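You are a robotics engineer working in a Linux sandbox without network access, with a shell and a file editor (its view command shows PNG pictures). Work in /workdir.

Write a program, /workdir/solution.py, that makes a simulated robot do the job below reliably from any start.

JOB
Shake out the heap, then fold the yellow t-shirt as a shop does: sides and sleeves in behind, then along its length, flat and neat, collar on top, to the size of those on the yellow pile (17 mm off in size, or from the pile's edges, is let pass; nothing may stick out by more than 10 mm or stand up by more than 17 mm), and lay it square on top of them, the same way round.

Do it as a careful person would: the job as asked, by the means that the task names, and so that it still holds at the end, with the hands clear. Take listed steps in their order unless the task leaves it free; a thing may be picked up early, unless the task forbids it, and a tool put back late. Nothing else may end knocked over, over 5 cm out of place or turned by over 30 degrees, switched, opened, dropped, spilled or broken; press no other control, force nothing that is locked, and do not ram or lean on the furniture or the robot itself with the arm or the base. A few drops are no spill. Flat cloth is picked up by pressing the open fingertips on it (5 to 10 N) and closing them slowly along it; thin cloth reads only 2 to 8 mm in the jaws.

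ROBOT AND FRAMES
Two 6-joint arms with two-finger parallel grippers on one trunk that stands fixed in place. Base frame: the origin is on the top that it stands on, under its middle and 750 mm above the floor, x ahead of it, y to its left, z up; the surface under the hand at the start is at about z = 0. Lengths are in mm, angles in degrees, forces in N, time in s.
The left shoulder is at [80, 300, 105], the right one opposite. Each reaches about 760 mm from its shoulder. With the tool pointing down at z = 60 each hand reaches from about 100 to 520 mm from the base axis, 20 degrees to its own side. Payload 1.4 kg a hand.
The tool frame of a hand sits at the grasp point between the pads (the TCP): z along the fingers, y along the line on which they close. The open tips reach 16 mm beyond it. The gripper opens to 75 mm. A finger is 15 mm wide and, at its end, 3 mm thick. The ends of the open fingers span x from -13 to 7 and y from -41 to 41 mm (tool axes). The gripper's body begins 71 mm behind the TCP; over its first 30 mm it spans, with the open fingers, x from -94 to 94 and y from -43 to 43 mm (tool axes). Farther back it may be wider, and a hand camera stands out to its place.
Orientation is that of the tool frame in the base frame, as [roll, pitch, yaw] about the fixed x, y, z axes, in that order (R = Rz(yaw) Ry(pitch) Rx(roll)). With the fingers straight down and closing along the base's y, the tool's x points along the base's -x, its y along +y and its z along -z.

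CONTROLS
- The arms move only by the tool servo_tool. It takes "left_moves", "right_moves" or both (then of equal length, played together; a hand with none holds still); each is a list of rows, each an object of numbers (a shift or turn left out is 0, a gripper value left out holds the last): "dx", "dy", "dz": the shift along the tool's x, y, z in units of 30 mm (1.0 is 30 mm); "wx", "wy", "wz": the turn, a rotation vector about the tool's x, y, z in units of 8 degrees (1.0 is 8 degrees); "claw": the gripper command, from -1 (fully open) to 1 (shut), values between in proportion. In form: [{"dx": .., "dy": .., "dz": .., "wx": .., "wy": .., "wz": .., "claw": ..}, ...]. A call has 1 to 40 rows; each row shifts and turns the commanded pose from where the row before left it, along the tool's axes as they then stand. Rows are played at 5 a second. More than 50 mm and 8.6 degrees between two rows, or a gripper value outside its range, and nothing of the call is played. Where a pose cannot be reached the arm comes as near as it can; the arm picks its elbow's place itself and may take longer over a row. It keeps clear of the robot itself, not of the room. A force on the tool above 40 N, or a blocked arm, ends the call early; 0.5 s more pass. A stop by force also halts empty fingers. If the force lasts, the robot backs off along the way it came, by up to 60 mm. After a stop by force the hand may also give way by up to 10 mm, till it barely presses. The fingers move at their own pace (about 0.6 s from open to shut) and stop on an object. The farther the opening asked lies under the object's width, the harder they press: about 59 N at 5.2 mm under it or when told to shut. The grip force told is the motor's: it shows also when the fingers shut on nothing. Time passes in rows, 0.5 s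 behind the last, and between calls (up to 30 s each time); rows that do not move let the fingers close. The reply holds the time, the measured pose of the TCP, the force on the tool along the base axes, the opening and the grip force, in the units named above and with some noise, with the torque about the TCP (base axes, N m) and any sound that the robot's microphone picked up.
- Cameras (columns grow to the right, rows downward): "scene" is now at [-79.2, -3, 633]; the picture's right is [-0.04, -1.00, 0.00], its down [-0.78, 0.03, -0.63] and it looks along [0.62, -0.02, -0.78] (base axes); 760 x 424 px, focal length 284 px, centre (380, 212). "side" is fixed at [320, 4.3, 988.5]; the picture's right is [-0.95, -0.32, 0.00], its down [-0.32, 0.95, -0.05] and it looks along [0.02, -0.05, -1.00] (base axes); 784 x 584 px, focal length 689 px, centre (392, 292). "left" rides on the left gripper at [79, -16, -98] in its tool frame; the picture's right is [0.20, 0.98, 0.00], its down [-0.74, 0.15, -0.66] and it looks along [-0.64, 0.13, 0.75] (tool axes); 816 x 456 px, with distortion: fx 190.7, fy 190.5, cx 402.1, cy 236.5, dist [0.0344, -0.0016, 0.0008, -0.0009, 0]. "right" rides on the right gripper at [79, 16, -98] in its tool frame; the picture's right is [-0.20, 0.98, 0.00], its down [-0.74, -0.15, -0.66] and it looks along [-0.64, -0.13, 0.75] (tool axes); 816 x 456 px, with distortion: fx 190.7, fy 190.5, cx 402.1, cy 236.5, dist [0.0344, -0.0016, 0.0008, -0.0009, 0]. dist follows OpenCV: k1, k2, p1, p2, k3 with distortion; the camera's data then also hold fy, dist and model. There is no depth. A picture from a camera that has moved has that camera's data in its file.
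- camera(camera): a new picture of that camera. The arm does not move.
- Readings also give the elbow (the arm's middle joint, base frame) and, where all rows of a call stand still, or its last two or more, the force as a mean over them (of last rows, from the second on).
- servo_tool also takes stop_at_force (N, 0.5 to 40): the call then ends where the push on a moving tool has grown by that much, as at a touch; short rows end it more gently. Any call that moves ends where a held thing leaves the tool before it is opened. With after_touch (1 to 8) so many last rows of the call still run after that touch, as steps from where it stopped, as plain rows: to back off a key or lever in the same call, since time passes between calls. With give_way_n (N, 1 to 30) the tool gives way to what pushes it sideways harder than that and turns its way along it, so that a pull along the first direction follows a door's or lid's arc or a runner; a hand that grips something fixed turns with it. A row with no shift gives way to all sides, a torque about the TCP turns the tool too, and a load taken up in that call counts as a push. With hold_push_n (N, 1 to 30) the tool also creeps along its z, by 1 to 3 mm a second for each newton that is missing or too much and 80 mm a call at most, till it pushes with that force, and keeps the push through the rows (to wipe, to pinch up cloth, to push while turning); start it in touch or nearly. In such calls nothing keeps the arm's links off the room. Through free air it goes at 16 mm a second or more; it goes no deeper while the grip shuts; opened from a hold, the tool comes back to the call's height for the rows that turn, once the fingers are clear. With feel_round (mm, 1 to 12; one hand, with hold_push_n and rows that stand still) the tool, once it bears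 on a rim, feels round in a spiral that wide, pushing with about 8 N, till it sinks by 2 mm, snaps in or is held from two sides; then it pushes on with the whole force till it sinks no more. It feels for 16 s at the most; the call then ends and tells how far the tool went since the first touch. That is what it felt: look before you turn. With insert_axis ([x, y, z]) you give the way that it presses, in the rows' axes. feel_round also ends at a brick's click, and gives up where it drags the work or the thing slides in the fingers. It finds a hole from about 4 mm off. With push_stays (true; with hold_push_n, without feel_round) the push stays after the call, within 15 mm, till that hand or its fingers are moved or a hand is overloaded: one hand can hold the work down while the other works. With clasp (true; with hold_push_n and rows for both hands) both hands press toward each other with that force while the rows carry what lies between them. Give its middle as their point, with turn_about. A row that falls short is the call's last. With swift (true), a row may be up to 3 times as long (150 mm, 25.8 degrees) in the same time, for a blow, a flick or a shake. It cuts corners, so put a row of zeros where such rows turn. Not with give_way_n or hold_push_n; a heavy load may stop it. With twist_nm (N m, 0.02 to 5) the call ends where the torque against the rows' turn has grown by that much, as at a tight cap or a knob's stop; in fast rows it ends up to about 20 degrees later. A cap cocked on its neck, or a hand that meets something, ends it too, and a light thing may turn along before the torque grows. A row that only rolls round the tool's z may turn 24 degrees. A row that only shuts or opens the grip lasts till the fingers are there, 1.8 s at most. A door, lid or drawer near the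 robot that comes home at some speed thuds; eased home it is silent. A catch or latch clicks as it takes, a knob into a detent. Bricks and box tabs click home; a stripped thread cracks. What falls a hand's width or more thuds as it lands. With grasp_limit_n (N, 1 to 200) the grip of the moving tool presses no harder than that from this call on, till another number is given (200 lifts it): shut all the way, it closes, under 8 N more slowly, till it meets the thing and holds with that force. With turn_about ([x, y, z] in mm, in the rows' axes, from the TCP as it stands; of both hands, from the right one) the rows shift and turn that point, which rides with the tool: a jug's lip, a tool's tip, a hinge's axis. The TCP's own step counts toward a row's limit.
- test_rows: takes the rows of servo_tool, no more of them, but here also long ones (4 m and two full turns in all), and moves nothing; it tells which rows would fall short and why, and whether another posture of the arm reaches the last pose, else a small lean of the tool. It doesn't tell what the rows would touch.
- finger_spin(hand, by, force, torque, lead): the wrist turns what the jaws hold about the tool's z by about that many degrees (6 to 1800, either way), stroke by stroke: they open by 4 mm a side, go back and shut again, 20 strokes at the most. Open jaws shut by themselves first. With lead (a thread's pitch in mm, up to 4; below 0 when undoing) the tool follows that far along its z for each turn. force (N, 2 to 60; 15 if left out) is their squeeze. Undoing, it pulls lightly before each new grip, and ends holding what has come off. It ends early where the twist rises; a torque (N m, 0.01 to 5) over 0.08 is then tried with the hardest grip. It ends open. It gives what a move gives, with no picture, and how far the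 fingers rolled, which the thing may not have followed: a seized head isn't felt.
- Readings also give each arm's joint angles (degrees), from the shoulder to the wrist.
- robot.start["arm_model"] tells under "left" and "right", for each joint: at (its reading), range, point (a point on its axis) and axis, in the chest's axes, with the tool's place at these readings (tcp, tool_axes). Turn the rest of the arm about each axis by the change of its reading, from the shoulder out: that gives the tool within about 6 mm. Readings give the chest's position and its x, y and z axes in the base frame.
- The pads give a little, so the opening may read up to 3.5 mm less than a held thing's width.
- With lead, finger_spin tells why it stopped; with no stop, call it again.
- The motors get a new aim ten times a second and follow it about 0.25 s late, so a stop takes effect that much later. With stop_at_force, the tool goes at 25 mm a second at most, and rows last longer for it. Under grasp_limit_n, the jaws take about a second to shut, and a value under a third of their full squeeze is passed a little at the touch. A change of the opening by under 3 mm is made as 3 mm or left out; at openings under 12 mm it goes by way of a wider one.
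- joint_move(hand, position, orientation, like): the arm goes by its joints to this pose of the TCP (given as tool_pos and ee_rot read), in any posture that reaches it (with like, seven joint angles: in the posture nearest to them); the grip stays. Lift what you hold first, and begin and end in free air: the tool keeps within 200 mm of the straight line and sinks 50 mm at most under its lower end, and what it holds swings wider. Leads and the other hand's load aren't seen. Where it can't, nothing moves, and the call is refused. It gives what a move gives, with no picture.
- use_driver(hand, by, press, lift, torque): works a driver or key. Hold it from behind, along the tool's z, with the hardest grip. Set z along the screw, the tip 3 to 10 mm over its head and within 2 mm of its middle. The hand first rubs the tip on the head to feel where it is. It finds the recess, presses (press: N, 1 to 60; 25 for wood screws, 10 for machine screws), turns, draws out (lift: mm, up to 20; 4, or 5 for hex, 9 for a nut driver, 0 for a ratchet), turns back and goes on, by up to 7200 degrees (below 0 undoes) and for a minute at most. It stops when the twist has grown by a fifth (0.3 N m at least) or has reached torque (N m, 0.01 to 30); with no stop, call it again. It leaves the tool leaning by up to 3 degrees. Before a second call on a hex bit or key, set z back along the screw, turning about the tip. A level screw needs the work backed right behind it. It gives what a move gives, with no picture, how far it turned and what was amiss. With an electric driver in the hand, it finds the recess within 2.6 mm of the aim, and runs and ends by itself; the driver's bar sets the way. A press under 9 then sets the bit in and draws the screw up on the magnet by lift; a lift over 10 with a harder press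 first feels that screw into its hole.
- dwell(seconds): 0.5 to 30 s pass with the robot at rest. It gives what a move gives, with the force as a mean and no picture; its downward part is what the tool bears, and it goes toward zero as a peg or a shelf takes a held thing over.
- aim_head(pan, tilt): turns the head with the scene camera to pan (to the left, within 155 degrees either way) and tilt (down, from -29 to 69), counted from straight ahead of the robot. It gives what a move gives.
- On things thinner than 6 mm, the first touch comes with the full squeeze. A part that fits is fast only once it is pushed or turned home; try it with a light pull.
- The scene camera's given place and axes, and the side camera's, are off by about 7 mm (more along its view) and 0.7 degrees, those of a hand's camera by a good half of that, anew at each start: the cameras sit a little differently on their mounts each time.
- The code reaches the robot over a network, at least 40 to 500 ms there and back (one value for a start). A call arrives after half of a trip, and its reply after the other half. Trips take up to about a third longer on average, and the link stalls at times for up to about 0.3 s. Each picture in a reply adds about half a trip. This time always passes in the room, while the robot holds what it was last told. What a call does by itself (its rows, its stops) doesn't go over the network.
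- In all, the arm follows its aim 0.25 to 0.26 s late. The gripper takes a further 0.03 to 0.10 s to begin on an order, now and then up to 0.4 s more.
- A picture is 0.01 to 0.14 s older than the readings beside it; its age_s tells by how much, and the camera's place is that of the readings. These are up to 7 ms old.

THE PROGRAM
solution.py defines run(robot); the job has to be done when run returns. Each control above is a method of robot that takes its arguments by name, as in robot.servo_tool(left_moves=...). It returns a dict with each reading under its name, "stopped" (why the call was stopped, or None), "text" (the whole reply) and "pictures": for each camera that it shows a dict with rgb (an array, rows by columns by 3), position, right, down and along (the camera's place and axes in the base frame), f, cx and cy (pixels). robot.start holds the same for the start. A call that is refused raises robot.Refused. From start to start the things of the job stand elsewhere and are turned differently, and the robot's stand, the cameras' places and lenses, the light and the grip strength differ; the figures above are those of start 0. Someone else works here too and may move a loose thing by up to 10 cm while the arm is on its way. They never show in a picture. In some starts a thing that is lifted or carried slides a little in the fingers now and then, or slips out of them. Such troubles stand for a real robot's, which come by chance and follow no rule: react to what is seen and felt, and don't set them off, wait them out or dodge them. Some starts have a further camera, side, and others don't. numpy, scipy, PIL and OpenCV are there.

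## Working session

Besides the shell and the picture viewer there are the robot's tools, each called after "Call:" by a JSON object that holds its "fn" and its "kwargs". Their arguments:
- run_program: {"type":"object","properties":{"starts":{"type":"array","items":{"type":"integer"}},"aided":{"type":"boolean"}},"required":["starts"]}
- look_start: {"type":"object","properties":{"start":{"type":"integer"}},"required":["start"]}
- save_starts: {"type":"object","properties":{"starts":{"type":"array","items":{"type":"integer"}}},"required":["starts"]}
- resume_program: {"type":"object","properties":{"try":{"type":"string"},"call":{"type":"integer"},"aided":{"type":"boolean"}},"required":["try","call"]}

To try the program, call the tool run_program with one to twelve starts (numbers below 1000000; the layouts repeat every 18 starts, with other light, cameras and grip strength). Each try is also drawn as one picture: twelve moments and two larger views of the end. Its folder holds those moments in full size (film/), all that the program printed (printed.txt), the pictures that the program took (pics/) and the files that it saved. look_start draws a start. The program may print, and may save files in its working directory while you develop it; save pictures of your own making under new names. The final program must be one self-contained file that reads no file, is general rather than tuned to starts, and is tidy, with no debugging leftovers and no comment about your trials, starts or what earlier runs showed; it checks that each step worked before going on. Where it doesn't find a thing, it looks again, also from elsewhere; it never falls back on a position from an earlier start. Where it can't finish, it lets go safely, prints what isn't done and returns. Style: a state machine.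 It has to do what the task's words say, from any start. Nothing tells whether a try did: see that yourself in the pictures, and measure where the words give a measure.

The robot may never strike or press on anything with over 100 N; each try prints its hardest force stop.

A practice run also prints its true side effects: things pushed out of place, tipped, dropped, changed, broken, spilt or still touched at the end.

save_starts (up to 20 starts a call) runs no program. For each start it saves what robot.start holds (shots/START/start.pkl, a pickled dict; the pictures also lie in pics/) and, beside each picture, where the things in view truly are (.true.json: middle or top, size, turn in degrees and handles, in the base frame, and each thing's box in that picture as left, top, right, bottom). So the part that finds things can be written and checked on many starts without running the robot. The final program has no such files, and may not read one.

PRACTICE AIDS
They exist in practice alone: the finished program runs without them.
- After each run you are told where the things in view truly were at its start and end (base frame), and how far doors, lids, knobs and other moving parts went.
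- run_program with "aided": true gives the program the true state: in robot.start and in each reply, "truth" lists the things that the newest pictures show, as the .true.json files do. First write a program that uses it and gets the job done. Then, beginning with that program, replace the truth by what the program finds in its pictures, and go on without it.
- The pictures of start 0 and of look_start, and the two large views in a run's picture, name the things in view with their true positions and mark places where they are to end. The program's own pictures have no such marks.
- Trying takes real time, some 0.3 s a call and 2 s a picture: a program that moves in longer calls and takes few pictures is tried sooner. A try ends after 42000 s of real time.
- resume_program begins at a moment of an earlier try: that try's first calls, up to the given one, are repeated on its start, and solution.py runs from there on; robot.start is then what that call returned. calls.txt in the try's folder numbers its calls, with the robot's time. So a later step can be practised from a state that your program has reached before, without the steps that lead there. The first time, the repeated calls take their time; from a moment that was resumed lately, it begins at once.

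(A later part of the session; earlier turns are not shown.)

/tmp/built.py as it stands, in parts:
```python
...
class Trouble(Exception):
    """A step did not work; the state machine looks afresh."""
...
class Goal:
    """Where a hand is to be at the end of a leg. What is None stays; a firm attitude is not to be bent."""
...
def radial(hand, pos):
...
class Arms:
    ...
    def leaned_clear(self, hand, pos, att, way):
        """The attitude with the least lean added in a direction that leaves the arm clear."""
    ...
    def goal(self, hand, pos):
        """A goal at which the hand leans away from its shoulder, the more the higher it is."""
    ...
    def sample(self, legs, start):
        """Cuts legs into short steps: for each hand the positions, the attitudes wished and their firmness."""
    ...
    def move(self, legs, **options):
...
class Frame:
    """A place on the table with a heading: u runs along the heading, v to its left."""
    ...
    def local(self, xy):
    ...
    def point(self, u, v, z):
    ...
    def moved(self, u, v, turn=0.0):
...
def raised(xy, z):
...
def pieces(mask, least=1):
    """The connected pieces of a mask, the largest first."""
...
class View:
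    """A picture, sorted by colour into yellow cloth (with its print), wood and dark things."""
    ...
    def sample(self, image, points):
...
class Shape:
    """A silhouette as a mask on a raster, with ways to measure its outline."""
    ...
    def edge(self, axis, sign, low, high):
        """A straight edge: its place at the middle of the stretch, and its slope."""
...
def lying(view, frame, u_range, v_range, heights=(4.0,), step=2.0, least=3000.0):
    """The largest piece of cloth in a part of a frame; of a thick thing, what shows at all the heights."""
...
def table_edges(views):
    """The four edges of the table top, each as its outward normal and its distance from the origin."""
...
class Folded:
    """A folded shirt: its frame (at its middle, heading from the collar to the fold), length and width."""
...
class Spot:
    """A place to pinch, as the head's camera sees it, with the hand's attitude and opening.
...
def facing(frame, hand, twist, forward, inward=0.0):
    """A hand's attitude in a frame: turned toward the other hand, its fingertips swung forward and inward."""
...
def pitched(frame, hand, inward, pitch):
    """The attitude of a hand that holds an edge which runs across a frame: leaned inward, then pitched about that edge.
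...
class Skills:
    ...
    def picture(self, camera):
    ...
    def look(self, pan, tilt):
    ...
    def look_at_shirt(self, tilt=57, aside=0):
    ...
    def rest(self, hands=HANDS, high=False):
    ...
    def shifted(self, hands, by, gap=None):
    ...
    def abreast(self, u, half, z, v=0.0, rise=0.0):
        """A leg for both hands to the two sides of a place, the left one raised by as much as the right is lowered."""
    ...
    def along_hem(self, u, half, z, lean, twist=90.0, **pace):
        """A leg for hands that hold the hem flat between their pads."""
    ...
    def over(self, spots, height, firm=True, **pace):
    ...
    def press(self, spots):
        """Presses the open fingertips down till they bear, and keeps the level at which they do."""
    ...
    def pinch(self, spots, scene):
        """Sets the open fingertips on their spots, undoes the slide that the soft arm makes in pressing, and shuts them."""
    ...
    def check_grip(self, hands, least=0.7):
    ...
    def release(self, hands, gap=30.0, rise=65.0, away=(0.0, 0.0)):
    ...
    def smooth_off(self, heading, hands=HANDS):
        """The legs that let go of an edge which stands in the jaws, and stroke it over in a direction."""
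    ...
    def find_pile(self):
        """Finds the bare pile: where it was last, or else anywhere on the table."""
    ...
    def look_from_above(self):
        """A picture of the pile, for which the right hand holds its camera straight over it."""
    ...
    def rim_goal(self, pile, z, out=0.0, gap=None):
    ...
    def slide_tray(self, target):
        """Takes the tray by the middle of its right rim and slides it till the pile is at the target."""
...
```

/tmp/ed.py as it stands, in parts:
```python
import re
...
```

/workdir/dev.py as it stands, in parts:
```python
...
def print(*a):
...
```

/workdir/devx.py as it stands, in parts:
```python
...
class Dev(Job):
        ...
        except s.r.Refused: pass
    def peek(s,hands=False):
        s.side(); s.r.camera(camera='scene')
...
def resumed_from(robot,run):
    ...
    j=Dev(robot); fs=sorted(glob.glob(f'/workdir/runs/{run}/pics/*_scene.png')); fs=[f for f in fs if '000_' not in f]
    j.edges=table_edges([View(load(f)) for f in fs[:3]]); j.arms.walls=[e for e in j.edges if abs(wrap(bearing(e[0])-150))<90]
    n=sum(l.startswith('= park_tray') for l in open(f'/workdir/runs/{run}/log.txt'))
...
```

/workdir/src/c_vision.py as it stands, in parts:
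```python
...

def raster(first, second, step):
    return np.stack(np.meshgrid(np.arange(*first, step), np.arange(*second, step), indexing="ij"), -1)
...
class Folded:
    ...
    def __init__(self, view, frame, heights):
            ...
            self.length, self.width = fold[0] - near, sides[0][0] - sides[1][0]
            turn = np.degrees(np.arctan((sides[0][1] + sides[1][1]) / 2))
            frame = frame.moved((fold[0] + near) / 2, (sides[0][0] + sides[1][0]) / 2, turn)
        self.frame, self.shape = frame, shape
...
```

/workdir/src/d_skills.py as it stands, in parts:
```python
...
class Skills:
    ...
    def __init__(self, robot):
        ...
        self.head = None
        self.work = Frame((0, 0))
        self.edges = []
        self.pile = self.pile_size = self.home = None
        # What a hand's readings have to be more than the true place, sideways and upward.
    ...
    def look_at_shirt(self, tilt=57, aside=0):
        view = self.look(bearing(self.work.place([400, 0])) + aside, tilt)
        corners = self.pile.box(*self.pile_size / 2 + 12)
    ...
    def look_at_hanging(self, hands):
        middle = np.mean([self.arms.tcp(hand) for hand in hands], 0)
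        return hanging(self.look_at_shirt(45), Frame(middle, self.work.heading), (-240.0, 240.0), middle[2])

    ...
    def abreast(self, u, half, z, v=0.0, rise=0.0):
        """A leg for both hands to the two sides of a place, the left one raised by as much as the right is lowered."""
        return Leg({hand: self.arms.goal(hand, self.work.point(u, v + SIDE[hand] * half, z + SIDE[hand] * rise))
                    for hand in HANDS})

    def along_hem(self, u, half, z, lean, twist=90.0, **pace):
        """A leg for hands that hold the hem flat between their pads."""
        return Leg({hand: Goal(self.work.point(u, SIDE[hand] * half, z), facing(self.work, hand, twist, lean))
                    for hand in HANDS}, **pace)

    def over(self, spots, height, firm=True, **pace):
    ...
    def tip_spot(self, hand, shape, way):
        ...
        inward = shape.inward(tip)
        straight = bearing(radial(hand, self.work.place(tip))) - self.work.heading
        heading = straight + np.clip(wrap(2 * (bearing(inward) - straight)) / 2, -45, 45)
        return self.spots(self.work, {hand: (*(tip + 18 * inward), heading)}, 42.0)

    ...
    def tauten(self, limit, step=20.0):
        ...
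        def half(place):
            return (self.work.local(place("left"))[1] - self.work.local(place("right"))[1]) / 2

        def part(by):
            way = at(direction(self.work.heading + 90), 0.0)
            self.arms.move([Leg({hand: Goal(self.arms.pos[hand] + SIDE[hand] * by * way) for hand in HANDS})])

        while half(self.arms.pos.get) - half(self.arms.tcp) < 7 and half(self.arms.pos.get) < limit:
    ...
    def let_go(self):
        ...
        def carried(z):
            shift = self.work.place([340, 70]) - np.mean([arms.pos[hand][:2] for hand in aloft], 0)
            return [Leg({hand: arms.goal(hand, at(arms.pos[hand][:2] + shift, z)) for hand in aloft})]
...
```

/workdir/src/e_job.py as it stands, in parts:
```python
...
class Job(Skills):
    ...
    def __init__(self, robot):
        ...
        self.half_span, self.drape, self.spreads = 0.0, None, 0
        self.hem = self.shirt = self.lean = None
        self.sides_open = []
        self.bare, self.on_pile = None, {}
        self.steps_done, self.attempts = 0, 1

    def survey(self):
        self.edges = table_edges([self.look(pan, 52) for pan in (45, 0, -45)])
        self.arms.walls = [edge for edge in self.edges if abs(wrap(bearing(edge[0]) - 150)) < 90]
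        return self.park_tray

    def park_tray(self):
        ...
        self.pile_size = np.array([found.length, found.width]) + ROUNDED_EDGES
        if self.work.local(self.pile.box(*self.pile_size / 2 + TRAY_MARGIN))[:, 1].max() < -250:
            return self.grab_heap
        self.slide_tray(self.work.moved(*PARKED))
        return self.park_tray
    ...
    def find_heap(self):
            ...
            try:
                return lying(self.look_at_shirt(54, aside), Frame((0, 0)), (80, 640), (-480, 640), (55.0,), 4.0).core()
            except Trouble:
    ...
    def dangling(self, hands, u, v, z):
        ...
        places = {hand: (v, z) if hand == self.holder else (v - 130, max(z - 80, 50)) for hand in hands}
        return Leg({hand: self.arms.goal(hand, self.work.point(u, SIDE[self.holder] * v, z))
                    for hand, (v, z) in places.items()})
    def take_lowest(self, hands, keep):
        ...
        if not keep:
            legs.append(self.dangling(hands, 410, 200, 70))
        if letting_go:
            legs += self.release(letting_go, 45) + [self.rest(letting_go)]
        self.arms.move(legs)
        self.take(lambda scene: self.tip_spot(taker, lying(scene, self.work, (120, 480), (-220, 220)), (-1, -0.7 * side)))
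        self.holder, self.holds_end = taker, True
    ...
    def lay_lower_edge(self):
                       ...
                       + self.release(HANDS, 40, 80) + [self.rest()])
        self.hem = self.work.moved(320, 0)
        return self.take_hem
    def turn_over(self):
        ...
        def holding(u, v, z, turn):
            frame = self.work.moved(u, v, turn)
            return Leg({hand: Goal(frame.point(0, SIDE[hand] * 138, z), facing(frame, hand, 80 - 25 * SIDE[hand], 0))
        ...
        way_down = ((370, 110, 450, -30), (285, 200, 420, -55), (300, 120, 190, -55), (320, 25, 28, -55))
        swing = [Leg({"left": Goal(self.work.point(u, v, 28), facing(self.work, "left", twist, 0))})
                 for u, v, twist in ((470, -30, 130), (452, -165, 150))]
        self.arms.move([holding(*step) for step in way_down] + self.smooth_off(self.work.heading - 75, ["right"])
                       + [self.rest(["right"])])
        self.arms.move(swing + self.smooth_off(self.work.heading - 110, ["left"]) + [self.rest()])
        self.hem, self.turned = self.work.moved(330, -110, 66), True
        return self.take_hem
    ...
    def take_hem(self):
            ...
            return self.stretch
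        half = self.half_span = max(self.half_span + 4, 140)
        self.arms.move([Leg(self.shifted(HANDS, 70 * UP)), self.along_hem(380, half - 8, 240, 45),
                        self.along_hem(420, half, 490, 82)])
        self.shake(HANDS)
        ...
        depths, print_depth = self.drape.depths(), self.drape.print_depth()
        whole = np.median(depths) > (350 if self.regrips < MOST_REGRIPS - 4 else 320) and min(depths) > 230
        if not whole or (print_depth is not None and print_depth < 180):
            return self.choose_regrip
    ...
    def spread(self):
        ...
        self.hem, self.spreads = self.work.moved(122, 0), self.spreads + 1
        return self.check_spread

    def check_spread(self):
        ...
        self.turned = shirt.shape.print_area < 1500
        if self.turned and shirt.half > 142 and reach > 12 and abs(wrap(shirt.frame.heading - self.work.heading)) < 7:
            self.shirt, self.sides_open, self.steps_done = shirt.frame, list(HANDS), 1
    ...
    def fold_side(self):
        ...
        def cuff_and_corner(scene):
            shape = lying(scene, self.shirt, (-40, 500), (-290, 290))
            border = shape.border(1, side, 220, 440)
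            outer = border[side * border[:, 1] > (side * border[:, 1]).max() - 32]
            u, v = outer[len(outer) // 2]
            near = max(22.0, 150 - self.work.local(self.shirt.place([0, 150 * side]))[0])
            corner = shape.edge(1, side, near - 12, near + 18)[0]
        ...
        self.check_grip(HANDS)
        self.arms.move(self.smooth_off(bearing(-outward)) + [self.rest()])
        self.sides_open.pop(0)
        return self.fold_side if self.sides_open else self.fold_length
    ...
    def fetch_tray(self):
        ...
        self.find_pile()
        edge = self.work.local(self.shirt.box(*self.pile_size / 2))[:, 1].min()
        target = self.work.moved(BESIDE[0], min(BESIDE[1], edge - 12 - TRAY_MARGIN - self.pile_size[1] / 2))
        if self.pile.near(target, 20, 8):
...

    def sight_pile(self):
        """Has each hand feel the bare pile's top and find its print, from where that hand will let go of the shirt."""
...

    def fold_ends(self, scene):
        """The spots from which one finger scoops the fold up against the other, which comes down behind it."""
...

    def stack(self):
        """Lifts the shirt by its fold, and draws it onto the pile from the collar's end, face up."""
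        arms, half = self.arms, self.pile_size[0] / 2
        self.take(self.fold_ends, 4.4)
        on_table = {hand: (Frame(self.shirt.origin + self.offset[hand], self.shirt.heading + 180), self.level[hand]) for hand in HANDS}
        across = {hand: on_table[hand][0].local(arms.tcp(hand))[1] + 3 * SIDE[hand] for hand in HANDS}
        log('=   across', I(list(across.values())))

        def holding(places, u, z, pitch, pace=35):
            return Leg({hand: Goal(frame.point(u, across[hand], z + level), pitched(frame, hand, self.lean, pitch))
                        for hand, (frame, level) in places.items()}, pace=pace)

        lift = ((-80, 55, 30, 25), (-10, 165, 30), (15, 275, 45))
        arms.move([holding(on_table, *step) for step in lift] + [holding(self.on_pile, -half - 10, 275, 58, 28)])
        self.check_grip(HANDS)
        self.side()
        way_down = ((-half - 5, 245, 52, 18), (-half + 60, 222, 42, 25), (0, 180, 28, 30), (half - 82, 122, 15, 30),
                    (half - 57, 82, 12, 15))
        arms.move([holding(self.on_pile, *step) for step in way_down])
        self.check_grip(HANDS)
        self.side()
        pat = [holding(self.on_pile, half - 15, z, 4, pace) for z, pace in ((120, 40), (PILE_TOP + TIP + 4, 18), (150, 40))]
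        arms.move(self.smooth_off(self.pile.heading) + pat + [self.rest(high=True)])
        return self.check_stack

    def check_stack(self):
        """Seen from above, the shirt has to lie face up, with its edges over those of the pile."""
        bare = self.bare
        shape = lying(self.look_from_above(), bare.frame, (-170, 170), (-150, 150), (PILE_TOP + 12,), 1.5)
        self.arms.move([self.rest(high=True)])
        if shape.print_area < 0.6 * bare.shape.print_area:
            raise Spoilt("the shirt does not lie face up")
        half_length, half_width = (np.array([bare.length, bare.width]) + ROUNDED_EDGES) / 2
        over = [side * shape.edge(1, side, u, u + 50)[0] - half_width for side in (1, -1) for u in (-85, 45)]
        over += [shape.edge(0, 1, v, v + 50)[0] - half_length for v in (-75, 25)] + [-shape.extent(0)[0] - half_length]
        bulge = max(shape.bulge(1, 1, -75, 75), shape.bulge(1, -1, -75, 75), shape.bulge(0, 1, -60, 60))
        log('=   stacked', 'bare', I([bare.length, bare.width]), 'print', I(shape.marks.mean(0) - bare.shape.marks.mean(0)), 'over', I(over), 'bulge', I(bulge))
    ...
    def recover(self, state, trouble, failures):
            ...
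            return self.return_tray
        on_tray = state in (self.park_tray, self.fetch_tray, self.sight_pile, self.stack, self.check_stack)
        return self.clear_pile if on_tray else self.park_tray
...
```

```bash
cd /workdir && python - <<'E'
exec(open('/tmp/ed.py').read())
# ---- vision
sub(C,"""def raster(first, second, step):""","""BASE = Frame((0, 0))


def raster(first, second, step):""")
sub(C,"""            turn = np.degrees(np.arctan((sides[0][1] + sides[1][1]) / 2))
            frame = frame.moved((fold[0] + near) / 2""","""            turn = np.degrees(np.arctan(np.median([sides[0][1], sides[1][1], -fold[1]])))
            frame = frame.moved((fold[0] + near) / 2""")
# ---- skills
sub(D,"""        self.work = Frame((0, 0))
        self.edges = []
""","""        self.edges = []
""")
sub(D,"self.look(bearing(self.work.place([400, 0])) + aside, tilt)","self.look(aside, tilt)")
sub(D,"Frame(middle, self.work.heading)","Frame(middle)")
sub(D,"""        return Leg({hand: self.arms.goal(hand, self.work.point(u, v + SIDE[hand] * half, z + SIDE[hand] * rise))
                    for hand in HANDS})
""","""        return Leg({hand: self.arms.goal(hand, BASE.point(u, v + side * half, z + side * rise))
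                    for hand, side in SIDE.items()})
""")
sub(D,'''    def along_hem(self, u, half, z, lean, twist=90.0, **pace):
        """A leg for hands that hold the hem flat between their pads."""
        return Leg({hand: Goal(self.work.point(u, SIDE[hand] * half, z), facing(self.work, hand, twist, lean))
                    for hand in HANDS}, **pace)
''','''    def along_hem(self, frame, u, half, z, lean, twist=90.0, **pace):
        """A leg for hands that hold the hem flat between their pads."""
        return Leg({hand: Goal(frame.point(u, side * half, z), facing(frame, hand, twist, lean))
                    for hand, side in SIDE.items()}, **pace)

    def overhang(self, xy):
        """How far places lie beyond the table's edge."""
        return np.max([xy @ normal - offset for normal, offset in self.edges], 0)

    def on_table(self, xy, margin):
        """The nearest place that lies so far inside the table's edges."""
        for normal, offset in self.edges:
            xy = xy - max(xy @ normal - offset + margin, 0) * normal
        return xy
''')
sub(D,"straight = bearing(radial(hand, self.work.place(tip))) - self.work.heading","straight = bearing(radial(hand, tip))")
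sub(D,"return self.spots(self.work, {hand: (*(tip","return self.spots(BASE, {hand: (*(tip")
sub(D,"""(self.work.local(place("left"))[1] - self.work.local(place("right"))[1]) / 2""","""(place("left")[1] - place("right")[1]) / 2""")
sub(D,"""            way = at(direction(self.work.heading + 90), 0.0)
            self.arms.move([Leg({hand: Goal(self.arms.pos[hand] + SIDE[hand] * by * way) for hand in HANDS})])
""","""            self.arms.move([Leg({hand: Goal(by=(0.0, side * by, 0.0)) for hand, side in SIDE.items()})])
""")
sub(D,"shift = self.work.place([340, 70]) - np.mean","shift = self.on_table(np.array([340.0, 70.0]), 150) - np.mean")
# ---- job
sub(E_,"""        self.hem = self.shirt = self.lean = None
""","""        self.bench = self.hem = self.shirt = self.lean = None
""")
sub(E_,"""        self.edges = table_edges([self.look(pan, 52) for pan in (45, 0, -45)])
        self.arms.walls = [edge for edge in self.edges if abs(wrap(bearing(edge[0]) - 150)) < 90]
""","""        \"\"\"Finds the table's edges, and a frame to fold in, turned no more than it takes to have both cuffs on the table.\"\"\"
        self.edges = table_edges([self.look(pan, 52) for pan in (45, 0, -45)])
        self.arms.walls = [edge for edge in self.edges if abs(wrap(bearing(edge[0]) - 150)) < 90]
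        benches = [Frame((390 + abs(turn), 1.7 * turn), turn).moved(-390, 0) for turn in (0, -5, 5, -10, 10, -15, 15)]
        self.bench = min(benches, key=lambda bench: max(*self.overhang(bench.place([[400, 235], [400, -235]])), 0))
""")
sub(E_,"if self.work.local(self.pile.box(","if self.bench.local(self.pile.box(")
sub(E_,"self.slide_tray(self.work.moved(*PARKED))","self.slide_tray(Frame(PARKED, self.bench.heading))")
sub(E_,"lying(self.look_at_shirt(54, aside), Frame((0, 0)),","lying(self.look_at_shirt(54, aside), BASE,")
sub(E_,"self.work.point(u, SIDE[self.holder] * v, z))","BASE.point(u, SIDE[self.holder] * v, z))")
sub(E_,"""            legs.append(self.dangling(hands, 410, 200, 70))
""","""            legs.append(self.dangling(hands, *self.on_table(np.array([410.0, 200.0 * side]), 45) * [1, side], 70))
""")
sub(E_,"lying(scene, self.work, (120, 480), (-220, 220))","lying(scene, BASE, (120, 480), (-220, 220))")
sub(E_,"self.hem = self.work.moved(320, 0)","self.hem = Frame((320, 0))")
sub(E_,"frame = self.work.moved(u, v, turn)","frame = Frame((u, v), turn)")
sub(E_,"""Goal(self.work.point(u, v, 28), facing(self.work, "left", twist, 0))""","""Goal(BASE.point(u, v, 28), facing(BASE, "left", twist, 0))""")
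sub(E_,"self.smooth_off(self.work.heading - 75,","self.smooth_off(-75,")
sub(E_,"self.smooth_off(self.work.heading - 110,","self.smooth_off(-110,")
sub(E_,"self.work.moved(330, -110, 66)","Frame((330, -110), 66)")
sub(E_,"""self.along_hem(380, half - 8, 240, 45),
                        self.along_hem(420, half, 490, 82)])""","""self.along_hem(BASE, 380, half - 8, 240, 45),
                        self.along_hem(BASE, 420, half, 490, 82)])""")
sub(E_,"""        whole = np.median(depths) > (350 if self.regrips < MOST_REGRIPS - 4 else 320) and min(depths) > 230
""","""        whole = np.median(depths) > (350 if print_depth is None else 332) and min(depths) > 230
""")
between(E_,"""        half = self.half_span
        dip =""","        return self.check_spread","""        bench, half = self.bench, self.half_span
        dip = [self.along_hem(bench, u, half, z, lean)
               for u, z, lean in ((330, 450, 80), (450, 330, 70), (575, 215, 55), (590, 460, 80))]
        draw = [self.along_hem(bench, 590, half, 440, 78, rows=3), self.along_hem(bench, 244, half, 118, 20, 62),
                self.along_hem(bench, 128, half - 2, 24, 20, 48, pace=30)]
        self.arms.move(dip + draw + self.release(HANDS, 24, 70) + [self.rest()])
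        self.hem, self.spreads = bench.moved(122, 0), self.spreads + 1
""")
sub(E_,"abs(wrap(shirt.frame.heading - self.work.heading)) < 7","abs(wrap(shirt.frame.heading - self.bench.heading)) < 7")
sub(E_,"""            border = shape.border(1, side, 220, 440)
""","""            border = shape.border(1, side, 220, 440)
            border = border[self.overhang(self.shirt.place(border)) < -12]
""")
sub(E_,"150 - self.work.local(self.shirt.place([0, 150 * side]))[0])","150 - self.shirt.place([0, 150 * side])[0])")
sub(E_,"""        self.arms.move(self.smooth_off(bearing(-outward)) + [self.rest()])
""","""        folded = lying(self.look_at_shirt(), self.shirt, (-40, 500), (-290, 290), (8.0,))
        excess = side * folded.edge(1, side, CUFF - 15, CUFF + 45)[0] - self.pile_size[1] / 2 - 2
        log('=   side', own, 'excess', I(excess), I([side * folded.edge(1, side, u, u + 50)[0] for u in (10, 110, 210, 320)]))
        pull = [Leg({own: Goal(by=at(-2 * min(excess, 18) * outward, 0.0))}, pace=20)] * int(excess > 4)
        self.arms.move(pull + self.smooth_off(bearing(-outward)) + [self.rest()])
""")
sub(E_,"edge = self.work.local(self.shirt.box(","edge = self.bench.local(self.shirt.box(")
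sub(E_,"target = self.work.moved(BESIDE[0]","target = self.bench.moved(BESIDE[0]")
between(E_,"    def sight_pile(self):","    def fold_ends(self, scene):",'''    def feel_pile(self, hand, bare):
        """Sets a hand's shut fingertips on the bare pile, where the head sees them; keeps that hand's offset there."""
        arms, side, grid = self.arms, SIDE[hand], raster((-70.0, 105.0), (-82.0, 82.0), 1.0)
        place, points = self.pile.place([10, 52 * side]), raised(self.pile.place(grid), PILE_TOP)
        att = arms.leaned_clear(hand, at(place, PILE_TOP + 50), pitched(self.pile, hand, 30, 10), radial(hand, place))
        spots = {hand: Spot(place, att, 0.0, floor=PILE_TOP, scoop=np.zeros(3))}
        for _ in range(3):
            arms.move([self.over(spots, HOVER + 45, False, free=True)])
            self.press(spots)
            view, corner = self.picture("scene"), arms.tcp(hand) + arms.frame(hand) @ [7, 5 * side, TIP]
            finger = pieces(view.sample(view.light, points) < 0.48 * bare.sample(bare.light, points), 60)
            arms.move([Leg(self.shifted(spots, 70 * UP))])
            if not finger:
                break
            seen = self.pile.place(Shape(finger[0], grid).tip((-1, -0.4 * side), 2.0))
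            self.offset[hand] = corner[:2] - seen
            log('=   felt', hand, I(self.offset[hand]), I(self.level[hand]), 'seen', I(self.pile.local(seen)))
            if np.linalg.norm(seen - self.pile.place([5, 55 * side])) < 22:
                return arms.move([self.rest(spots)])
        raise Trouble("the fingertips are not seen on the pile")

    def sight_pile(self):
        """Looks at the bare pile from above, and has each hand learn where it reads the pile's top."""
        scene, on_table = self.find_pile()[0], (self.offset, self.level)
        self.bare = Folded(self.look_from_above(), self.pile, (PILE_TOP - 13,))
        self.offset, self.level = dict.fromkeys(HANDS, np.zeros(2)), dict.fromkeys(HANDS, 0.0)
        for hand in HANDS[::-1]:
            self.feel_pile(hand, scene)
        self.on_pile, (self.offset, self.level) = (self.offset, self.level), on_table
        return self.stack

''')
between(E_,"    def stack(self):","    def check_stack(self):",'''    def stack(self):
        """Lifts the shirt by its fold, and draws it onto the pile from the collar's end, face up."""
        arms, half = self.arms, self.pile_size[0] / 2
        self.take(self.fold_ends, 4.4)
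        shirt = self.shirt.moved(0, 0, 180)
        across = {hand: shirt.local(arms.tcp(hand)[:2] - self.offset[hand])[1] + 3 * SIDE[hand] for hand in HANDS}
        log('=   across', I(list(across.values())))

        def holding(frame, u, z, pitch, pace=35):
            return Leg({hand: Goal(frame.point(u, across[hand], z) + at(self.offset[hand], self.level[hand]),
                                   pitched(frame, hand, self.lean, pitch)) for hand in HANDS}, pace=pace)

        lift = [holding(shirt, *step) for step in ((-80, 55, 30, 25), (-10, 165, 30), (15, 275, 45))]
        self.offset, self.level = self.on_pile
        arms.move(lift + [holding(self.pile, -half - 10, 275, 58, 28)])
        self.check_grip(HANDS)
        self.side()
        way_down = ((-half - 5, 245, 52, 18), (-half + 60, 222, 42, 25), (0, 180, 28, 30), (half - 85, 122, 15, 30),
                    (half - 60, 82, 12, 15))
        arms.move([holding(self.pile, *step) for step in way_down])
        self.check_grip(HANDS)
        self.side()
        arms.move(self.smooth_off(self.pile.heading) + [self.rest()])
        return self.flatten_stack

    def flatten_stack(self):
        """Pats the shirt flat on the pile."""
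        log('=   top', self.top())
        for row in ([(85, 0), (85, 55), (85, -55)], [(35, -45), (35, 45), (-15, 45), (-15, -45)], [(-65, -50), (-65, 50)],
                    [(100, 55), (100, 0), (100, -55)], [(60, -45), (60, 45), (10, 45), (10, -45), (-40, -45), (-40, 45)]):
            self.pat("right", self.pile.place(row), self.pile.heading + 10, PILE_TOP + 11)
            log('=   top', self.top())
        self.arms.move([self.rest(["left"], high=True)])
        return self.check_stack

''')
sub(E_,"""        self.bare, self.on_pile = None, {}
""","""        self.bare = self.on_pile = None
""")
sub(E_,"self.sight_pile, self.stack, self.check_stack)","self.sight_pile, self.stack, self.flatten_stack,\n                            self.check_stack)")
s=open('devx.py').read()
s=s.replace("    def peek(s,hands=False):","    def top(s):\n        s.r.camera(camera='scene'); t=s.r.shirt(); return t and (t['top_z'],I(np.array(t['corners'])[:,2]))\n    def peek(s,hands=False):")
s=s.replace("j.edges=table_edges([View(load(f)) for f in fs[:3]]); j.arms.walls=[e for e in j.edges if abs(wrap(bearing(e[0])-150))<90]","it=iter(fs[:3]); j.look=lambda *a:View(load(next(it))); j.survey(); del j.look")
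open('devx.py','w').write(s)
E
grep -n "self.work" src/*.py; cat dry2.py | head -40
```

```text
import sys,os; sys.path.insert(0,'/workdir')
from fake import Fake
os.makedirs('/tmp/f_start0',exist_ok=True); os.chdir('/tmp/f_start0'); open('log.txt','w')
exec(open('/workdir/devx.py').read())
plan=Arms.plan; notes=[]
def plan2(s,legs,start=None):
    out=plan(s,legs,start)
    if out[2]>0.45:
        o=f'STRAIN {out[2]:.2f}'
        for h,t in out[0].items():
            fr=tool_frame(t[:,3:5],t[:,5]); sl,B=solve_arm(h,t[:,:3],fr); st=s.strain(h,t[:,:3],fr); k=st.argmax()
            if st[k]>0.4: o+=f' [{h} {k}/{len(t)} {I(t[k,:6])} slack {sl[k]:.0f} body {body_gap(h,B)[k]:.0f}]'
        notes.append(o)
    return out
Arms.plan=plan2
class D:
    def __init__(s,**k): s.__dict__.update(k)
    def tip(s,*a): return s.t
    def extent(s,a): return s.t[1],0
def job():
    r=Fake((396,297,113),(398,-297,119),40); j=Job(r); j.pile=Frame((310,-395)); j.pile_size=np.array([224,186.])
    j.edges=[(direction(a),o) for a,o in ((0,555),(90,425),(180,200),(-90,900))]; j.arms.walls=j.edges[1:3]
    j.match=lambda *a:None; j.look_at_shirt=lambda *a:None; j.arms.move([j.rest()]); return j
def show(name,j,f):
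    t=j.arms.reading['t']
    try: f()
    except Trouble as e: notes.append('TROUBLE '+str(e))
    print(name,f"{j.arms.reading['t']-t:.1f}s",*notes); notes.clear()
def tip_take(j,dx=0,dy=0):
    def take(f):
        h=OTHER[j.holder]; side=SIDE[j.holder]
        j.pinch(j.spots(j.work,{h:(282+dx,side*(14+dy),side*51)},42.),None)
    return take
if __name__=='__main__':
  for L in (200,260,320,420,520):
    for v in (0,):
        j=job(); j.holder='left'; j.holds_end=True; j.arms.move([Leg({'left':Goal(np.array([300,50,30.]),attitude(-40),0.)},free=True)])
        j.look_at_hanging=lambda h:D(t=(v,550-L)); j.take=tip_take(j,20,30); show(f'hang {L} {v}',j,j.hang)
        if L>220:
            j.tauten=lambda *a:j.arms.move([j.abreast(400,230,490)]) or 230; show('  stretch',j,j.stretch); show('  trade',j,j.trade); show('  stretch',j,j.stretch)
```

```bash
cd /workdir && sed -i 's/arms.frame(hand) @ \[7, 5 \* side, TIP\]/arms.frame(hand) @ [6, 0, TIP]/' src/e_job.py && sed -i 's/j.spots(j.work,/j.spots(BASE,/' dry2.py && cat > dry5.py <<'E'
exec(open('/workdir/dry4.py').read().split("if __name__=='__main__':\n for")[0])
g=globals(); realFolded=Folded
EDGES={'plain':((0,555),(90,425),(180,190),(-90,900)),'slant':((-45,895),(45,398),(135,428),(-135,350))}
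def J(kind):
    j=job(); prep(j); j.pile_size=np.array([227,187.]); g['table_edges']=lambda v:[(direction(a),o) for a,o in EDGES[kind]]; j.survey(); j.top=lambda:0; return j
for kind in sys.argv[1:] or EDGES:
    j=J(kind); B=j.bench; print('=====',kind,I(B.origin),B.heading)
    for half,tilt,dep in ((240,0,215),(225,4,260),(150,0,420),(165,30,390),(165,-30,330),(220,0,340),(220,20,400),(190,-24,300)):
        j=J(kind); j.arms.move([j.abreast(400,half,490)]); j.half_span=half; j.drape=D(tilt=tilt,middle=-2*tilt,depth=dep)
        show(f'lay {half} {tilt} {dep}',j,j.lay_lower_edge)
    for holder in HANDS:
      for L in (200,320,520):
        j=J(kind); j.holder=holder; j.holds_end=True; j.arms.move([Leg({holder:Goal(np.array([300,50*SIDE[holder],30.]),attitude(-40*SIDE[holder]),0.)},free=True)])
        j.look_at_hanging=lambda h:D(t=(0,550-L)); j.take=tip_take(j,20,30); show(f'hang {holder} {L}',j,j.hang)
        if L>400:
            j.tauten=lambda *a:j.arms.move([j.abreast(400,230,490)]) or 230; show('  stretch',j,j.stretch); show('  trade',j,j.trade)
    for name in ('turn_over','spread'):
        j=J(kind); j.arms.gap=dict(left=0.,right=0.); j.arms.move([j.along_hem(BASE,420,146,490,82)]); j.half_span=146; show(name,j,getattr(j,name))
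    for fr in (Frame((330,-110),66),Frame((330,0),0),B.moved(122,0)):
        j=J(kind); sp=j.spots(fr,{h:(0,SIDE[h]*142,-90*SIDE[h]) for h in HANDS},34.)
        j.take=lambda f:j.pinch(sp,None); j.half_span=142; j.look_at_hanging=lambda h:D(depths=lambda:[0],print_depth=lambda:None)
        show(f'take {I(fr.origin)} {fr.heading} {[I(s.att) for s in sp.values()]}',j,j.take_hem)
    def take(f,*a):
        sp=f(None); j.pinch(sp,None); return sp
    for reach in (180,240):
        j=J(kind); j.shirt=B.moved(130,0); j.sides_open=list(HANDS); j.take=take
        g['lying']=lambda *a:D(border=lambda ax,sg,*k:np.array([[u,sg*reach] for u in range(260,340,5)],float),edge=lambda ax,sg,lo,hi:[(158 if lo<100 else 110)*sg])
        show(f'side {reach}',j,j.fold_side); show('side',j,j.fold_side)
    for hx,hy,off,e in ((120,12,((3,-20),(0,-10)),80),(135,0,((0,0),(0,0)),78),(125,-10,((-12,-8),(-10,12)),80),(135,0,((5,10),(5,-10)),82)):
        j=J(kind); j.shirt=B.moved(hx,hy,1); j.offset={h:np.array(o,float) for h,o in zip(HANDS,off)}
        g['Spread']=lambda sc,f,h:D(frame=f,length=430,half=88,shape=D(edge=lambda ax,sg,*k:[e*sg if ax else 0]))
        j.take=take; j.shoulder_corner=lambda h,f,g:np.array([358,92*SIDE[h]])
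        show(f'len {off}',j,j.fold_length)
    for o in ((372,0,188),(405,-10,175)):
        j=J(kind); j.shirt=B.moved(*o); g['Folded']=lambda sc,f,h:D(frame=f); show('flatten',j,j.flatten)
        j.pile=Frame(PARKED,B.heading); j.sight_rim=lambda:(j.arms.move([Leg(j.rim_goal(j.pile,150,10,22.)),Leg(j.rim_goal(j.pile,70,6))]),j.pile)[1]
        j.arms.move([j.rest(high=True)]); show('slide',j,lambda:j.slide_tray(B.moved(392,-225,1)))
        j.find_pile=lambda:(D(light=0,sample=lambda *a:np.ones((175,164))),None); j.picture=lambda c:D(light=0,sample=lambda *a:np.zeros((175,164)))
        j.arms.move([j.rest(high=True)]); realShape=Shape; g['Shape']=lambda *a:D(tip=lambda w,d:np.array([5,-55*np.sign(w[1])])); show('sight',j,j.sight_pile); g['Shape']=realShape
        g['lying']=lambda *a:D(edge=lambda ax,sg,*k:[88*sg if ax else -108]); j.take=take
        show('stack',j,j.stack); show('pats',j,j.flatten_stack); show('above',j,lambda:(j.look_from_above(),j.arms.move([j.rest(high=True)])))
E
time python dry5.py 2>&1 | cut -c1-260
```

```text
===== plain [0, 0] 0.0
lay 240 0 215 6.5s
lay 225 4 260 6.7s
lay 150 0 420 8.1s
lay 165 30 390 8.5s
lay 165 -30 330 8.1s
lay 220 0 340 6.7s
lay 220 20 400 7.3s
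lay 190 -24 300 8.3s
hang left 200 15.6s
hang left 320 15.4s
hang left 520 13.0s
  stretch 5.9s
  trade 14.8s
hang right 200 15.6s
hang right 320 15.4s
hang right 520 13.0s
  stretch 5.9s
  trade 13.2s
turn_over 16.1s
spread 0.0s STRAIN 1.56 [left 9/130 [330, 146, 450, 136, -32, -96] slack -4 body 124] STRAIN 1.56 [left 9/134 [330, 146, 450, 136, -32, -96] slack -4 body 124] STRAIN 1.56 [left 9/137 [330, 146, 450, 136, -32, -96] slack -4 body 124] STRAIN 1.56 [left 9/134 [3
take [330, -110] 66.0 [[0, 0, -24], [4, -3, 136]] 13.3s
take [330, 0] 0.0 [[0, 0, -90], [0, 0, 90]] 10.3s
take [122, 0] 0.0 [[-3, 4, -60], [7, 7, 45]] 10.1s
side 180 12.5s
side 12.3s
side 240 13.5s
side 13.5s
len ((3, -20), (0, -10)) 16.8s STRAIN 0.94 [left 30/31 [132, 52, 49, -15, -30, -107] slack 39 body 52] STRAIN 0.94 [left 36/37 [132, 52, 49, -15, -30, -107] slack 39 body 52] STRAIN 0.94 [left 39/40 [132, 52, 49, -15, -30, -107] slack 39 body 52] STRAIN 0.94 [
len ((0, 0), (0, 0)) 16.6s STRAIN 0.53 STRAIN 1.04 [left 2/5 [144, 60, 34, -13, -31, -107] slack 35 body 52]
len ((-12, -8), (-10, 12)) 17.0s STRAIN 1.26 [left 31/32 [122, 42, 48, -15, -32, -107] slack 38 body 39] STRAIN 1.26 [left 37/38 [122, 42, 48, -15, -32, -107] slack 38 body 39] STRAIN 1.26 [left 40/41 [122, 42, 48, -15, -32, -107] slack 38 body 39] STRAIN 1.26
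len ((5, 10), (5, -10)) 16.6s STRAIN 1.12 [left 2/5 [149, 72, 34, -12, -30, -107] slack 35 body 57] STRAIN 0.52 [left 0/4 [149, 72, 10, -12, -30, -107] slack 31 body 45]
flatten 16.0s
slide 9.8s
sight 22.5s
stack 0.0s STRAIN 2.92 [left 22/29 [261, 49, 108, 35, -44, -49] slack 30 body 75] STRAIN 2.92 [left 37/44 [261, 49, 108, 35, -44, -49] slack 30 body 75] STRAIN 2.92 [left 46/53 [261, 49, 108, 35, -44, -49] slack 30 body 75] STRAIN 2.92 [left 37/44 [261, 49, 10
pats 43.6s STRAIN 0.58 [right 5/8 [477, -224, 77, 0, 0, 11] slack 3 body 63]
above 6.0s
flatten 15.6s
slide 9.8s
sight 22.5s
stack 19.0s
pats 43.8s STRAIN 0.55 [right 6/8 [485, -221, 66, 0, 0, 11] slack 3 body 63]
above 6.0s
===== slant [28, -75] 15.0
lay 240 0 215 7.1s STRAIN 0.63 [right 18/76 [232, -226, 317, 36, 16, -9] slack 3 body 87] STRAIN 0.63 [right 18/84 [232, -226, 317, 36, 16, -9] slack 3 body 87] STRAIN 0.63 [right 18/92 [232, -226, 317, 36, 16, -9] slack 3 body 87] STRAIN 0.63 [right 18/88 [23
lay 225 4 260 7.7s STRAIN 0.65 [right 21/78 [232, -202, 333, 37, 21, -16] slack 4 body 110] STRAIN 0.65 [right 21/87 [232, -202, 333, 37, 21, -16] slack 4 body 110] STRAIN 0.65 [right 21/95 [232, -202, 333, 37, 21, -16] slack 4 body 110] STRAIN 0.65 [right 21/
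lay 150 0 420 6.9s
lay 165 30 390 7.5s
lay 165 -30 330 8.1s STRAIN 0.75 [right 16/91 [232, -181, 346, 37, 26, 3] slack 6 body 97] STRAIN 0.75 [right 16/99 [232, -181, 346, 37, 26, 3] slack 6 body 97] STRAIN 0.75 [right 16/107 [232, -181, 346, 37, 26, 3] slack 6 body 97] STRAIN 0.75 [right 16/102 [2
lay 220 0 340 7.5s
lay 220 20 400 8.1s
lay 190 -24 300 8.3s STRAIN 0.59 [right 18/88 [232, -209, 314, 34, 18, -20] slack 4 body 112]
hang left 200 16.2s
hang left 320 15.8s
hang left 520 13.0s
  stretch 5.9s
  trade 14.0s
hang right 200 15.6s
hang right 320 15.4s
hang right 520 13.0s
  stretch 5.9s
  trade 13.2s
turn_over 16.1s
spread 11.0s
take [330, -110] 66.0 [[0, 0, -24], [4, -3, 136]] 13.3s
take [330, 0] 0.0 [[0, 0, -90], [0, 0, 90]] 10.3s
take [146, -44] 15.0 [[0, 0, -75], [-1, -5, 80]] 10.5s
Traceback (most recent call last):
  File "/workdir/dry5.py", line 28, in <module>
    show(f'side {reach}',j,j.fold_side); show('side',j,j.fold_side)
    ~~~~^^^^^^^^^^^^^^^^^^^^^^^^^^^^^^^
  File "<string>", line 26, in show
  File "/workdir/src/e_job.py", line 259, in fold_side
    for hand, spot in self.take(cuff_and_corner).items():
                      ~~~~~~~~~^^^^^^^^^^^^^^^^^
  File "/workdir/dry5.py", line 24, in take
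    sp=f(None); j.pinch(sp,None); return sp
  File "/workdir/src/e_job.py", line 251, in cuff_and_corner
    outer = border[side * border[:, 1] > (side * border[:, 1]).max() - 32]
                                         ~~~~~~~~~~~~~~~~~~~~~~~~~^^
ValueError: zero-size array to reduction operation maximum which has no identity
real	0m15.558s
user	0m12.813s
sys	0m2.797s
```

```bash
cd /workdir && cat > /tmp/wall.py <<'E'
exec(open('/workdir/devx.py').read())
import re
from vis import load
for d in glob.glob('runs/05[0-9]_*')+glob.glob('runs/06[12]_*'):
    n=int(d.split('start')[-1].split('_')[0])
    if n%18 not in (8,9,13,16,7): continue
    if not os.path.exists(d+'/log.txt'): continue
    fs=[f for f in sorted(glob.glob(d+'/pics/*_scene.png')) if '000_' not in f]
    try: e=table_edges([View(load(f)) for f in fs[:3]])[1]
    except Exception: continue
    st=None; R=[]
    for l in open(d+'/log.txt'):
        m=re.match(r'= (\w+) t=',l)
        if m: st=m[1]
        m=re.search(r'\| l\d+ (\[.*?\]) e\[.*?\] a(\[.*?\])',l)
        if m and 'stopped' not in l:
            p,a=np.array(eval(m[1]),float),np.array(eval(m[2]),float); b=solve_arm('left',p,tool_frame(a[:2],a[2]))[1]
            R.append((round(b[13]@e[0]+52),round(b[14]@e[0]),st,m[1],m[2]))
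    R.sort(reverse=True); print(d,round(e[1]),R[:2],'LEANT' if 'leant' in open(d+'/log.txt').read() else '')
E
python /tmp/wall.py; grep -l "leant" runs/0[4-6]*/log.txt | while read f; do echo $f; grep -m1 -B1 "leant" $f | cut -c1-300; done
```

```text
runs/043_start92/log.txt
 #27 [461s t=38.4]    | l2 [331,220,224] e[1,15,-5] a[47,-17,-19] F[0,4,-1] g74.2/0
   >> the right forearm leant on something,up to 6 N
runs/046_start134/log.txt
 #47 [816s t=77.1]    | l7 [253,179,466] e[-2,0,-1] a[65,-40,-32] F[2,1,0] g3.8/36 | r7 [254,-178,453] e[-1,2,-1] a[62,39,32] F[1,-2,1] g3.6/36
   >> the left forearm leant on something,up to 7 N
runs/055_start154/log.txt
 #181 [4451s t=312.5]    | l4 [446,173,19] e[18,-7,17] a[28,-12,-23] F[-1,0,4] g2.4/51 | r4 [179,174,30] e[4,1,23] a[-9,4,-23] F[2,0,7] g1.9/51
   >> the left forearm leant on something,up to 11 N
runs/062_start171/log.txt
 #108 [2943s t=203.2]   stopped in row 7 (left hand): the arm was blocked (forearm on something outside); the commanded pose is now the measured one | l32 [241,172,405] e[-89,-148,175] a[26,2,4] F[2,4,0] g5.1/40 | r32 [237,-156,352] e[-93,164,122] a[26,-2,-4] F[1,-1,0] g4.3/60
   >> the left forearm leant on something,up to 20 N / stopped in row 7 (left hand): the arm was blocked (forearm on something outside); the commanded pose is now the measured oneTraceback (most recent call last):
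  File "/tmp/wall.py", line 18, in <module>
    R.append((round(b[13]@e[0]+52),round(b[14]@e[0]),st,m[1],m[2]))
                    ~~~~~^~~~~
ValueError: matmul: Input operand 1 has a mismatch in its core dimension 0, with gufunc signature (n?,k),(k,m?)->(n?,m?) (size 2 is different from 3)
```

```bash
cd /workdir && sed -i 's/b\[13\]@/b[13,:2]@/; s/b\[14\]@/b[14,:2]@/' /tmp/wall.py && python /tmp/wall.py; grep -B3 -A3 "leant" runs/055_start154/log.txt | cut -c1-250;  grep -B3 -A3 "leant" runs/043_start92/log.txt | cut -c1-250; python - <<'E'
exec(open('/workdir/devx.py').read())
for p,a in (((253,179,466),(65,-40,-32)),((241,172,405),(46,-35,-37)),((446,173,19),(28,-12,-23)),((330,146,450),(80,0,-90)),((261,49,108),(35,-44,-49))):
    p,a=np.array(p,float),np.array(a,float); b=solve_arm('left',p,tool_frame(a[:2],a[2]))[1]; print(p,I(b[13]),I(b[14]))
E
```

```text
runs/055_start152 431 [(460, 370, 'spread', '[160,138,94]', '[21,2,4]'), (442, 353, 'fold_length', '[172,87,23]', '[3,-26,-100]')] 
runs/052_start139 431 [(425, 333, 'fold_length', '[121,60,48]', '[6,-19,-73]'), (411, 318, 'fold_length', '[124,54,28]', '[6,-19,-73]')] 
runs/050_start139 432 [(350, 270, 'stack', '[304,67,62]', '[4,-23,-90]'), (345, 265, 'stack', '[302,73,25]', '[4,-23,-90]')] 
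runs/055_start153 429 [(464, 374, 'spread', '[160,144,93]', '[21,2,4]'), (448, 357, 'fold_length', '[161,74,49]', '[6,-25,-95]')] 
runs/053_start139 431 [(463, 373, 'spread', '[159,145,64]', '[21,2,4]'), (457, 365, 'fold_length', '[143,61,28]', '[7,-30,-96]')] 
runs/055_start151 420 [(462, 377, 'spread', '[181,167,111]', '[21,2,4]'), (443, 353, 'fold_length', '[169,72,49]', '[3,-26,-101]')] 
runs/051_start139 433 [(347, 298, 'sight_pile', '[330,322,231]', '[26,2,4]'), (340, 291, 'sight_pile', '[269,319,397]', '[62,6,5]')] 
runs/058_start153 431 [(422, 334, 'stack', '[276,63,58]', '[33,-28,-91]'), (416, 327, 'stack', '[269,67,33]', '[33,-28,-91]')] 
runs/056_start153 433 [(480, 388, 'spread', '[131,146,92]', '[21,2,4]'), (452, 362, 'fold_length', '[132,75,50]', '[-12,-31,-107]')] 
runs/057_start153 430 [(425, 336, 'stack', '[275,64,60]', '[33,-28,-92]'), (420, 330, 'stack', '[261,52,53]', '[33,-28,-92]')] 
runs/054_start139 431 [(428, 339, 'stack', '[257,71,64]', '[28,-24,-93]'), (416, 327, 'stack', '[258,72,36]', '[28,-24,-93]')] 
runs/059_start153 430 [(440, 353, 'stack', '[277,63,58]', '[32,-39,-94]'), (432, 345, 'stack', '[268,69,29]', '[32,-39,-94]')] 
runs/062_start169 449 [(483, 390, 'spread', '[127,147,92]', '[21,2,4]'), (454, 365, 'fold_length', '[132,58,58]', '[-15,-37,-112]')] 
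runs/062_start170 431 [(483, 391, 'spread', '[128,148,92]', '[21,2,4]'), (445, 357, 'fold_length', '[147,60,57]', '[-11,-35,-107]')] 
runs/061_start157 427 [(480, 388, 'spread', '[128,145,93]', '[21,2,4]'), (437, 347, 'fold_length', '[128,41,55]', '[-11,-32,-109]')] 
runs/062_start175 451 [(478, 386, 'spread', '[128,142,92]', '[21,2,4]'), (388, 309, 'trade', '[350,65,515]', '[68,-55,-39]')] 
runs/061_start160 427 [(487, 395, 'spread', '[127,152,92]', '[21,2,4]'), (483, 391, 'spread', '[130,149,94]', '[21,2,4]')] 
runs/062_start171 427 [(389, 311, 'trade', '[352,67,513]', '[68,-55,-39]'), (387, 309, 'trade', '[351,66,516]', '[68,-55,-39]')] LEANT
runs/062_start178 433 [(479, 387, 'spread', '[129,144,94]', '[21,2,4]'), (458, 369, 'fold_length', '[126,70,35]', '[-10,-34,-102]')] 
    match right [198, 157] offset [-20, 15]
 #180 [4380s t=310.0]    | l6 [450,172,20] e[11,-4,16] a[28,-12,-23] F[-1,1,5] g29.7/0 | r6 [183,172,28] e[4,0,29] a[-9,4,-23] F[3,0,10] g30.3/0
 #181 [4451s t=312.5]    | l4 [446,173,19] e[18,-7,17] a[28,-12,-23] F[-1,0,4] g2.4/51 | r4 [179,174,30] e[4,1,23] a[-9,4,-23] F[2,0,7] g1.9/51
   >> the left forearm leant on something,up to 11 N
 #182 [4548s t=315.6]    | l12 [439,-4,32] e[-1,-2,4] a[29,6,-23] F[0,0,1] g2.4/51 | r12 [179,53,36] e[4,4,7] a[-10,17,-23] F[2,2,3] g1.9/51
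 #183 [4612s t=319.7]    | l17 [330,319,228] e[0,-1,-2] a[26,2,4] F[-1,0,-3] g22.3/0 | r17 [333,-322,231] e[3,-2,1] a[26,-2,-4] F[-1,0,-1] g22.3/0
= fold_side t=319.7 #183
 #25 [382s t=34.6]    | r6 [312,73,23] e[3,3,22] a[4,9,74] F[-1,-1,10] g42.2/0
 #26 [426s t=36.8]    | r3 [310,74,22] e[5,7,20] a[4,9,74] F[-1,-2,5] g8.0/37
 #27 [461s t=38.4]    | l2 [331,220,224] e[1,15,-5] a[47,-17,-19] F[0,4,-1] g74.2/0
   >> the right forearm leant on something,up to 6 N
= hang t=38.4 #27
 #28 [546s t=42.6]    | l17 [330,317,230] e[0,-3,0] a[30,2,4] F[-1,0,-2] g74.9/0 | r17 [319,-45,530] e[-1,0,-5] a[62,61,44] F[-1,0,-5] g7.7/36
   >> the right forearm leant on something,up to 5 N
 #29 [582s t=44.3]    | r4 [318,-44,539] e[-2,1,4] a[62,61,44] F[-2,-1,-4] g7.7/36
 #30 [601s t=45.5] aim_head  
 #31 [603s t=] camera scene  [[332,-25,524],[347,-26,538],[382,-26,333],[321,13,559]] n[318,72,303] open 0.09 top 586.0
[253. 179. 466.] [-62, 380, 338] [-27, 357, 338]
[241. 172. 405.] [-42, 366, 349] [-7, 343, 349]
[446. 173.  19.] [111, 284, 358] [151, 271, 358]
[330. 146. 450.] [16, 382, 359] [36, 345, 359]
[261.  49. 108.] [-29, 408, 341] [-2, 376, 341]
```

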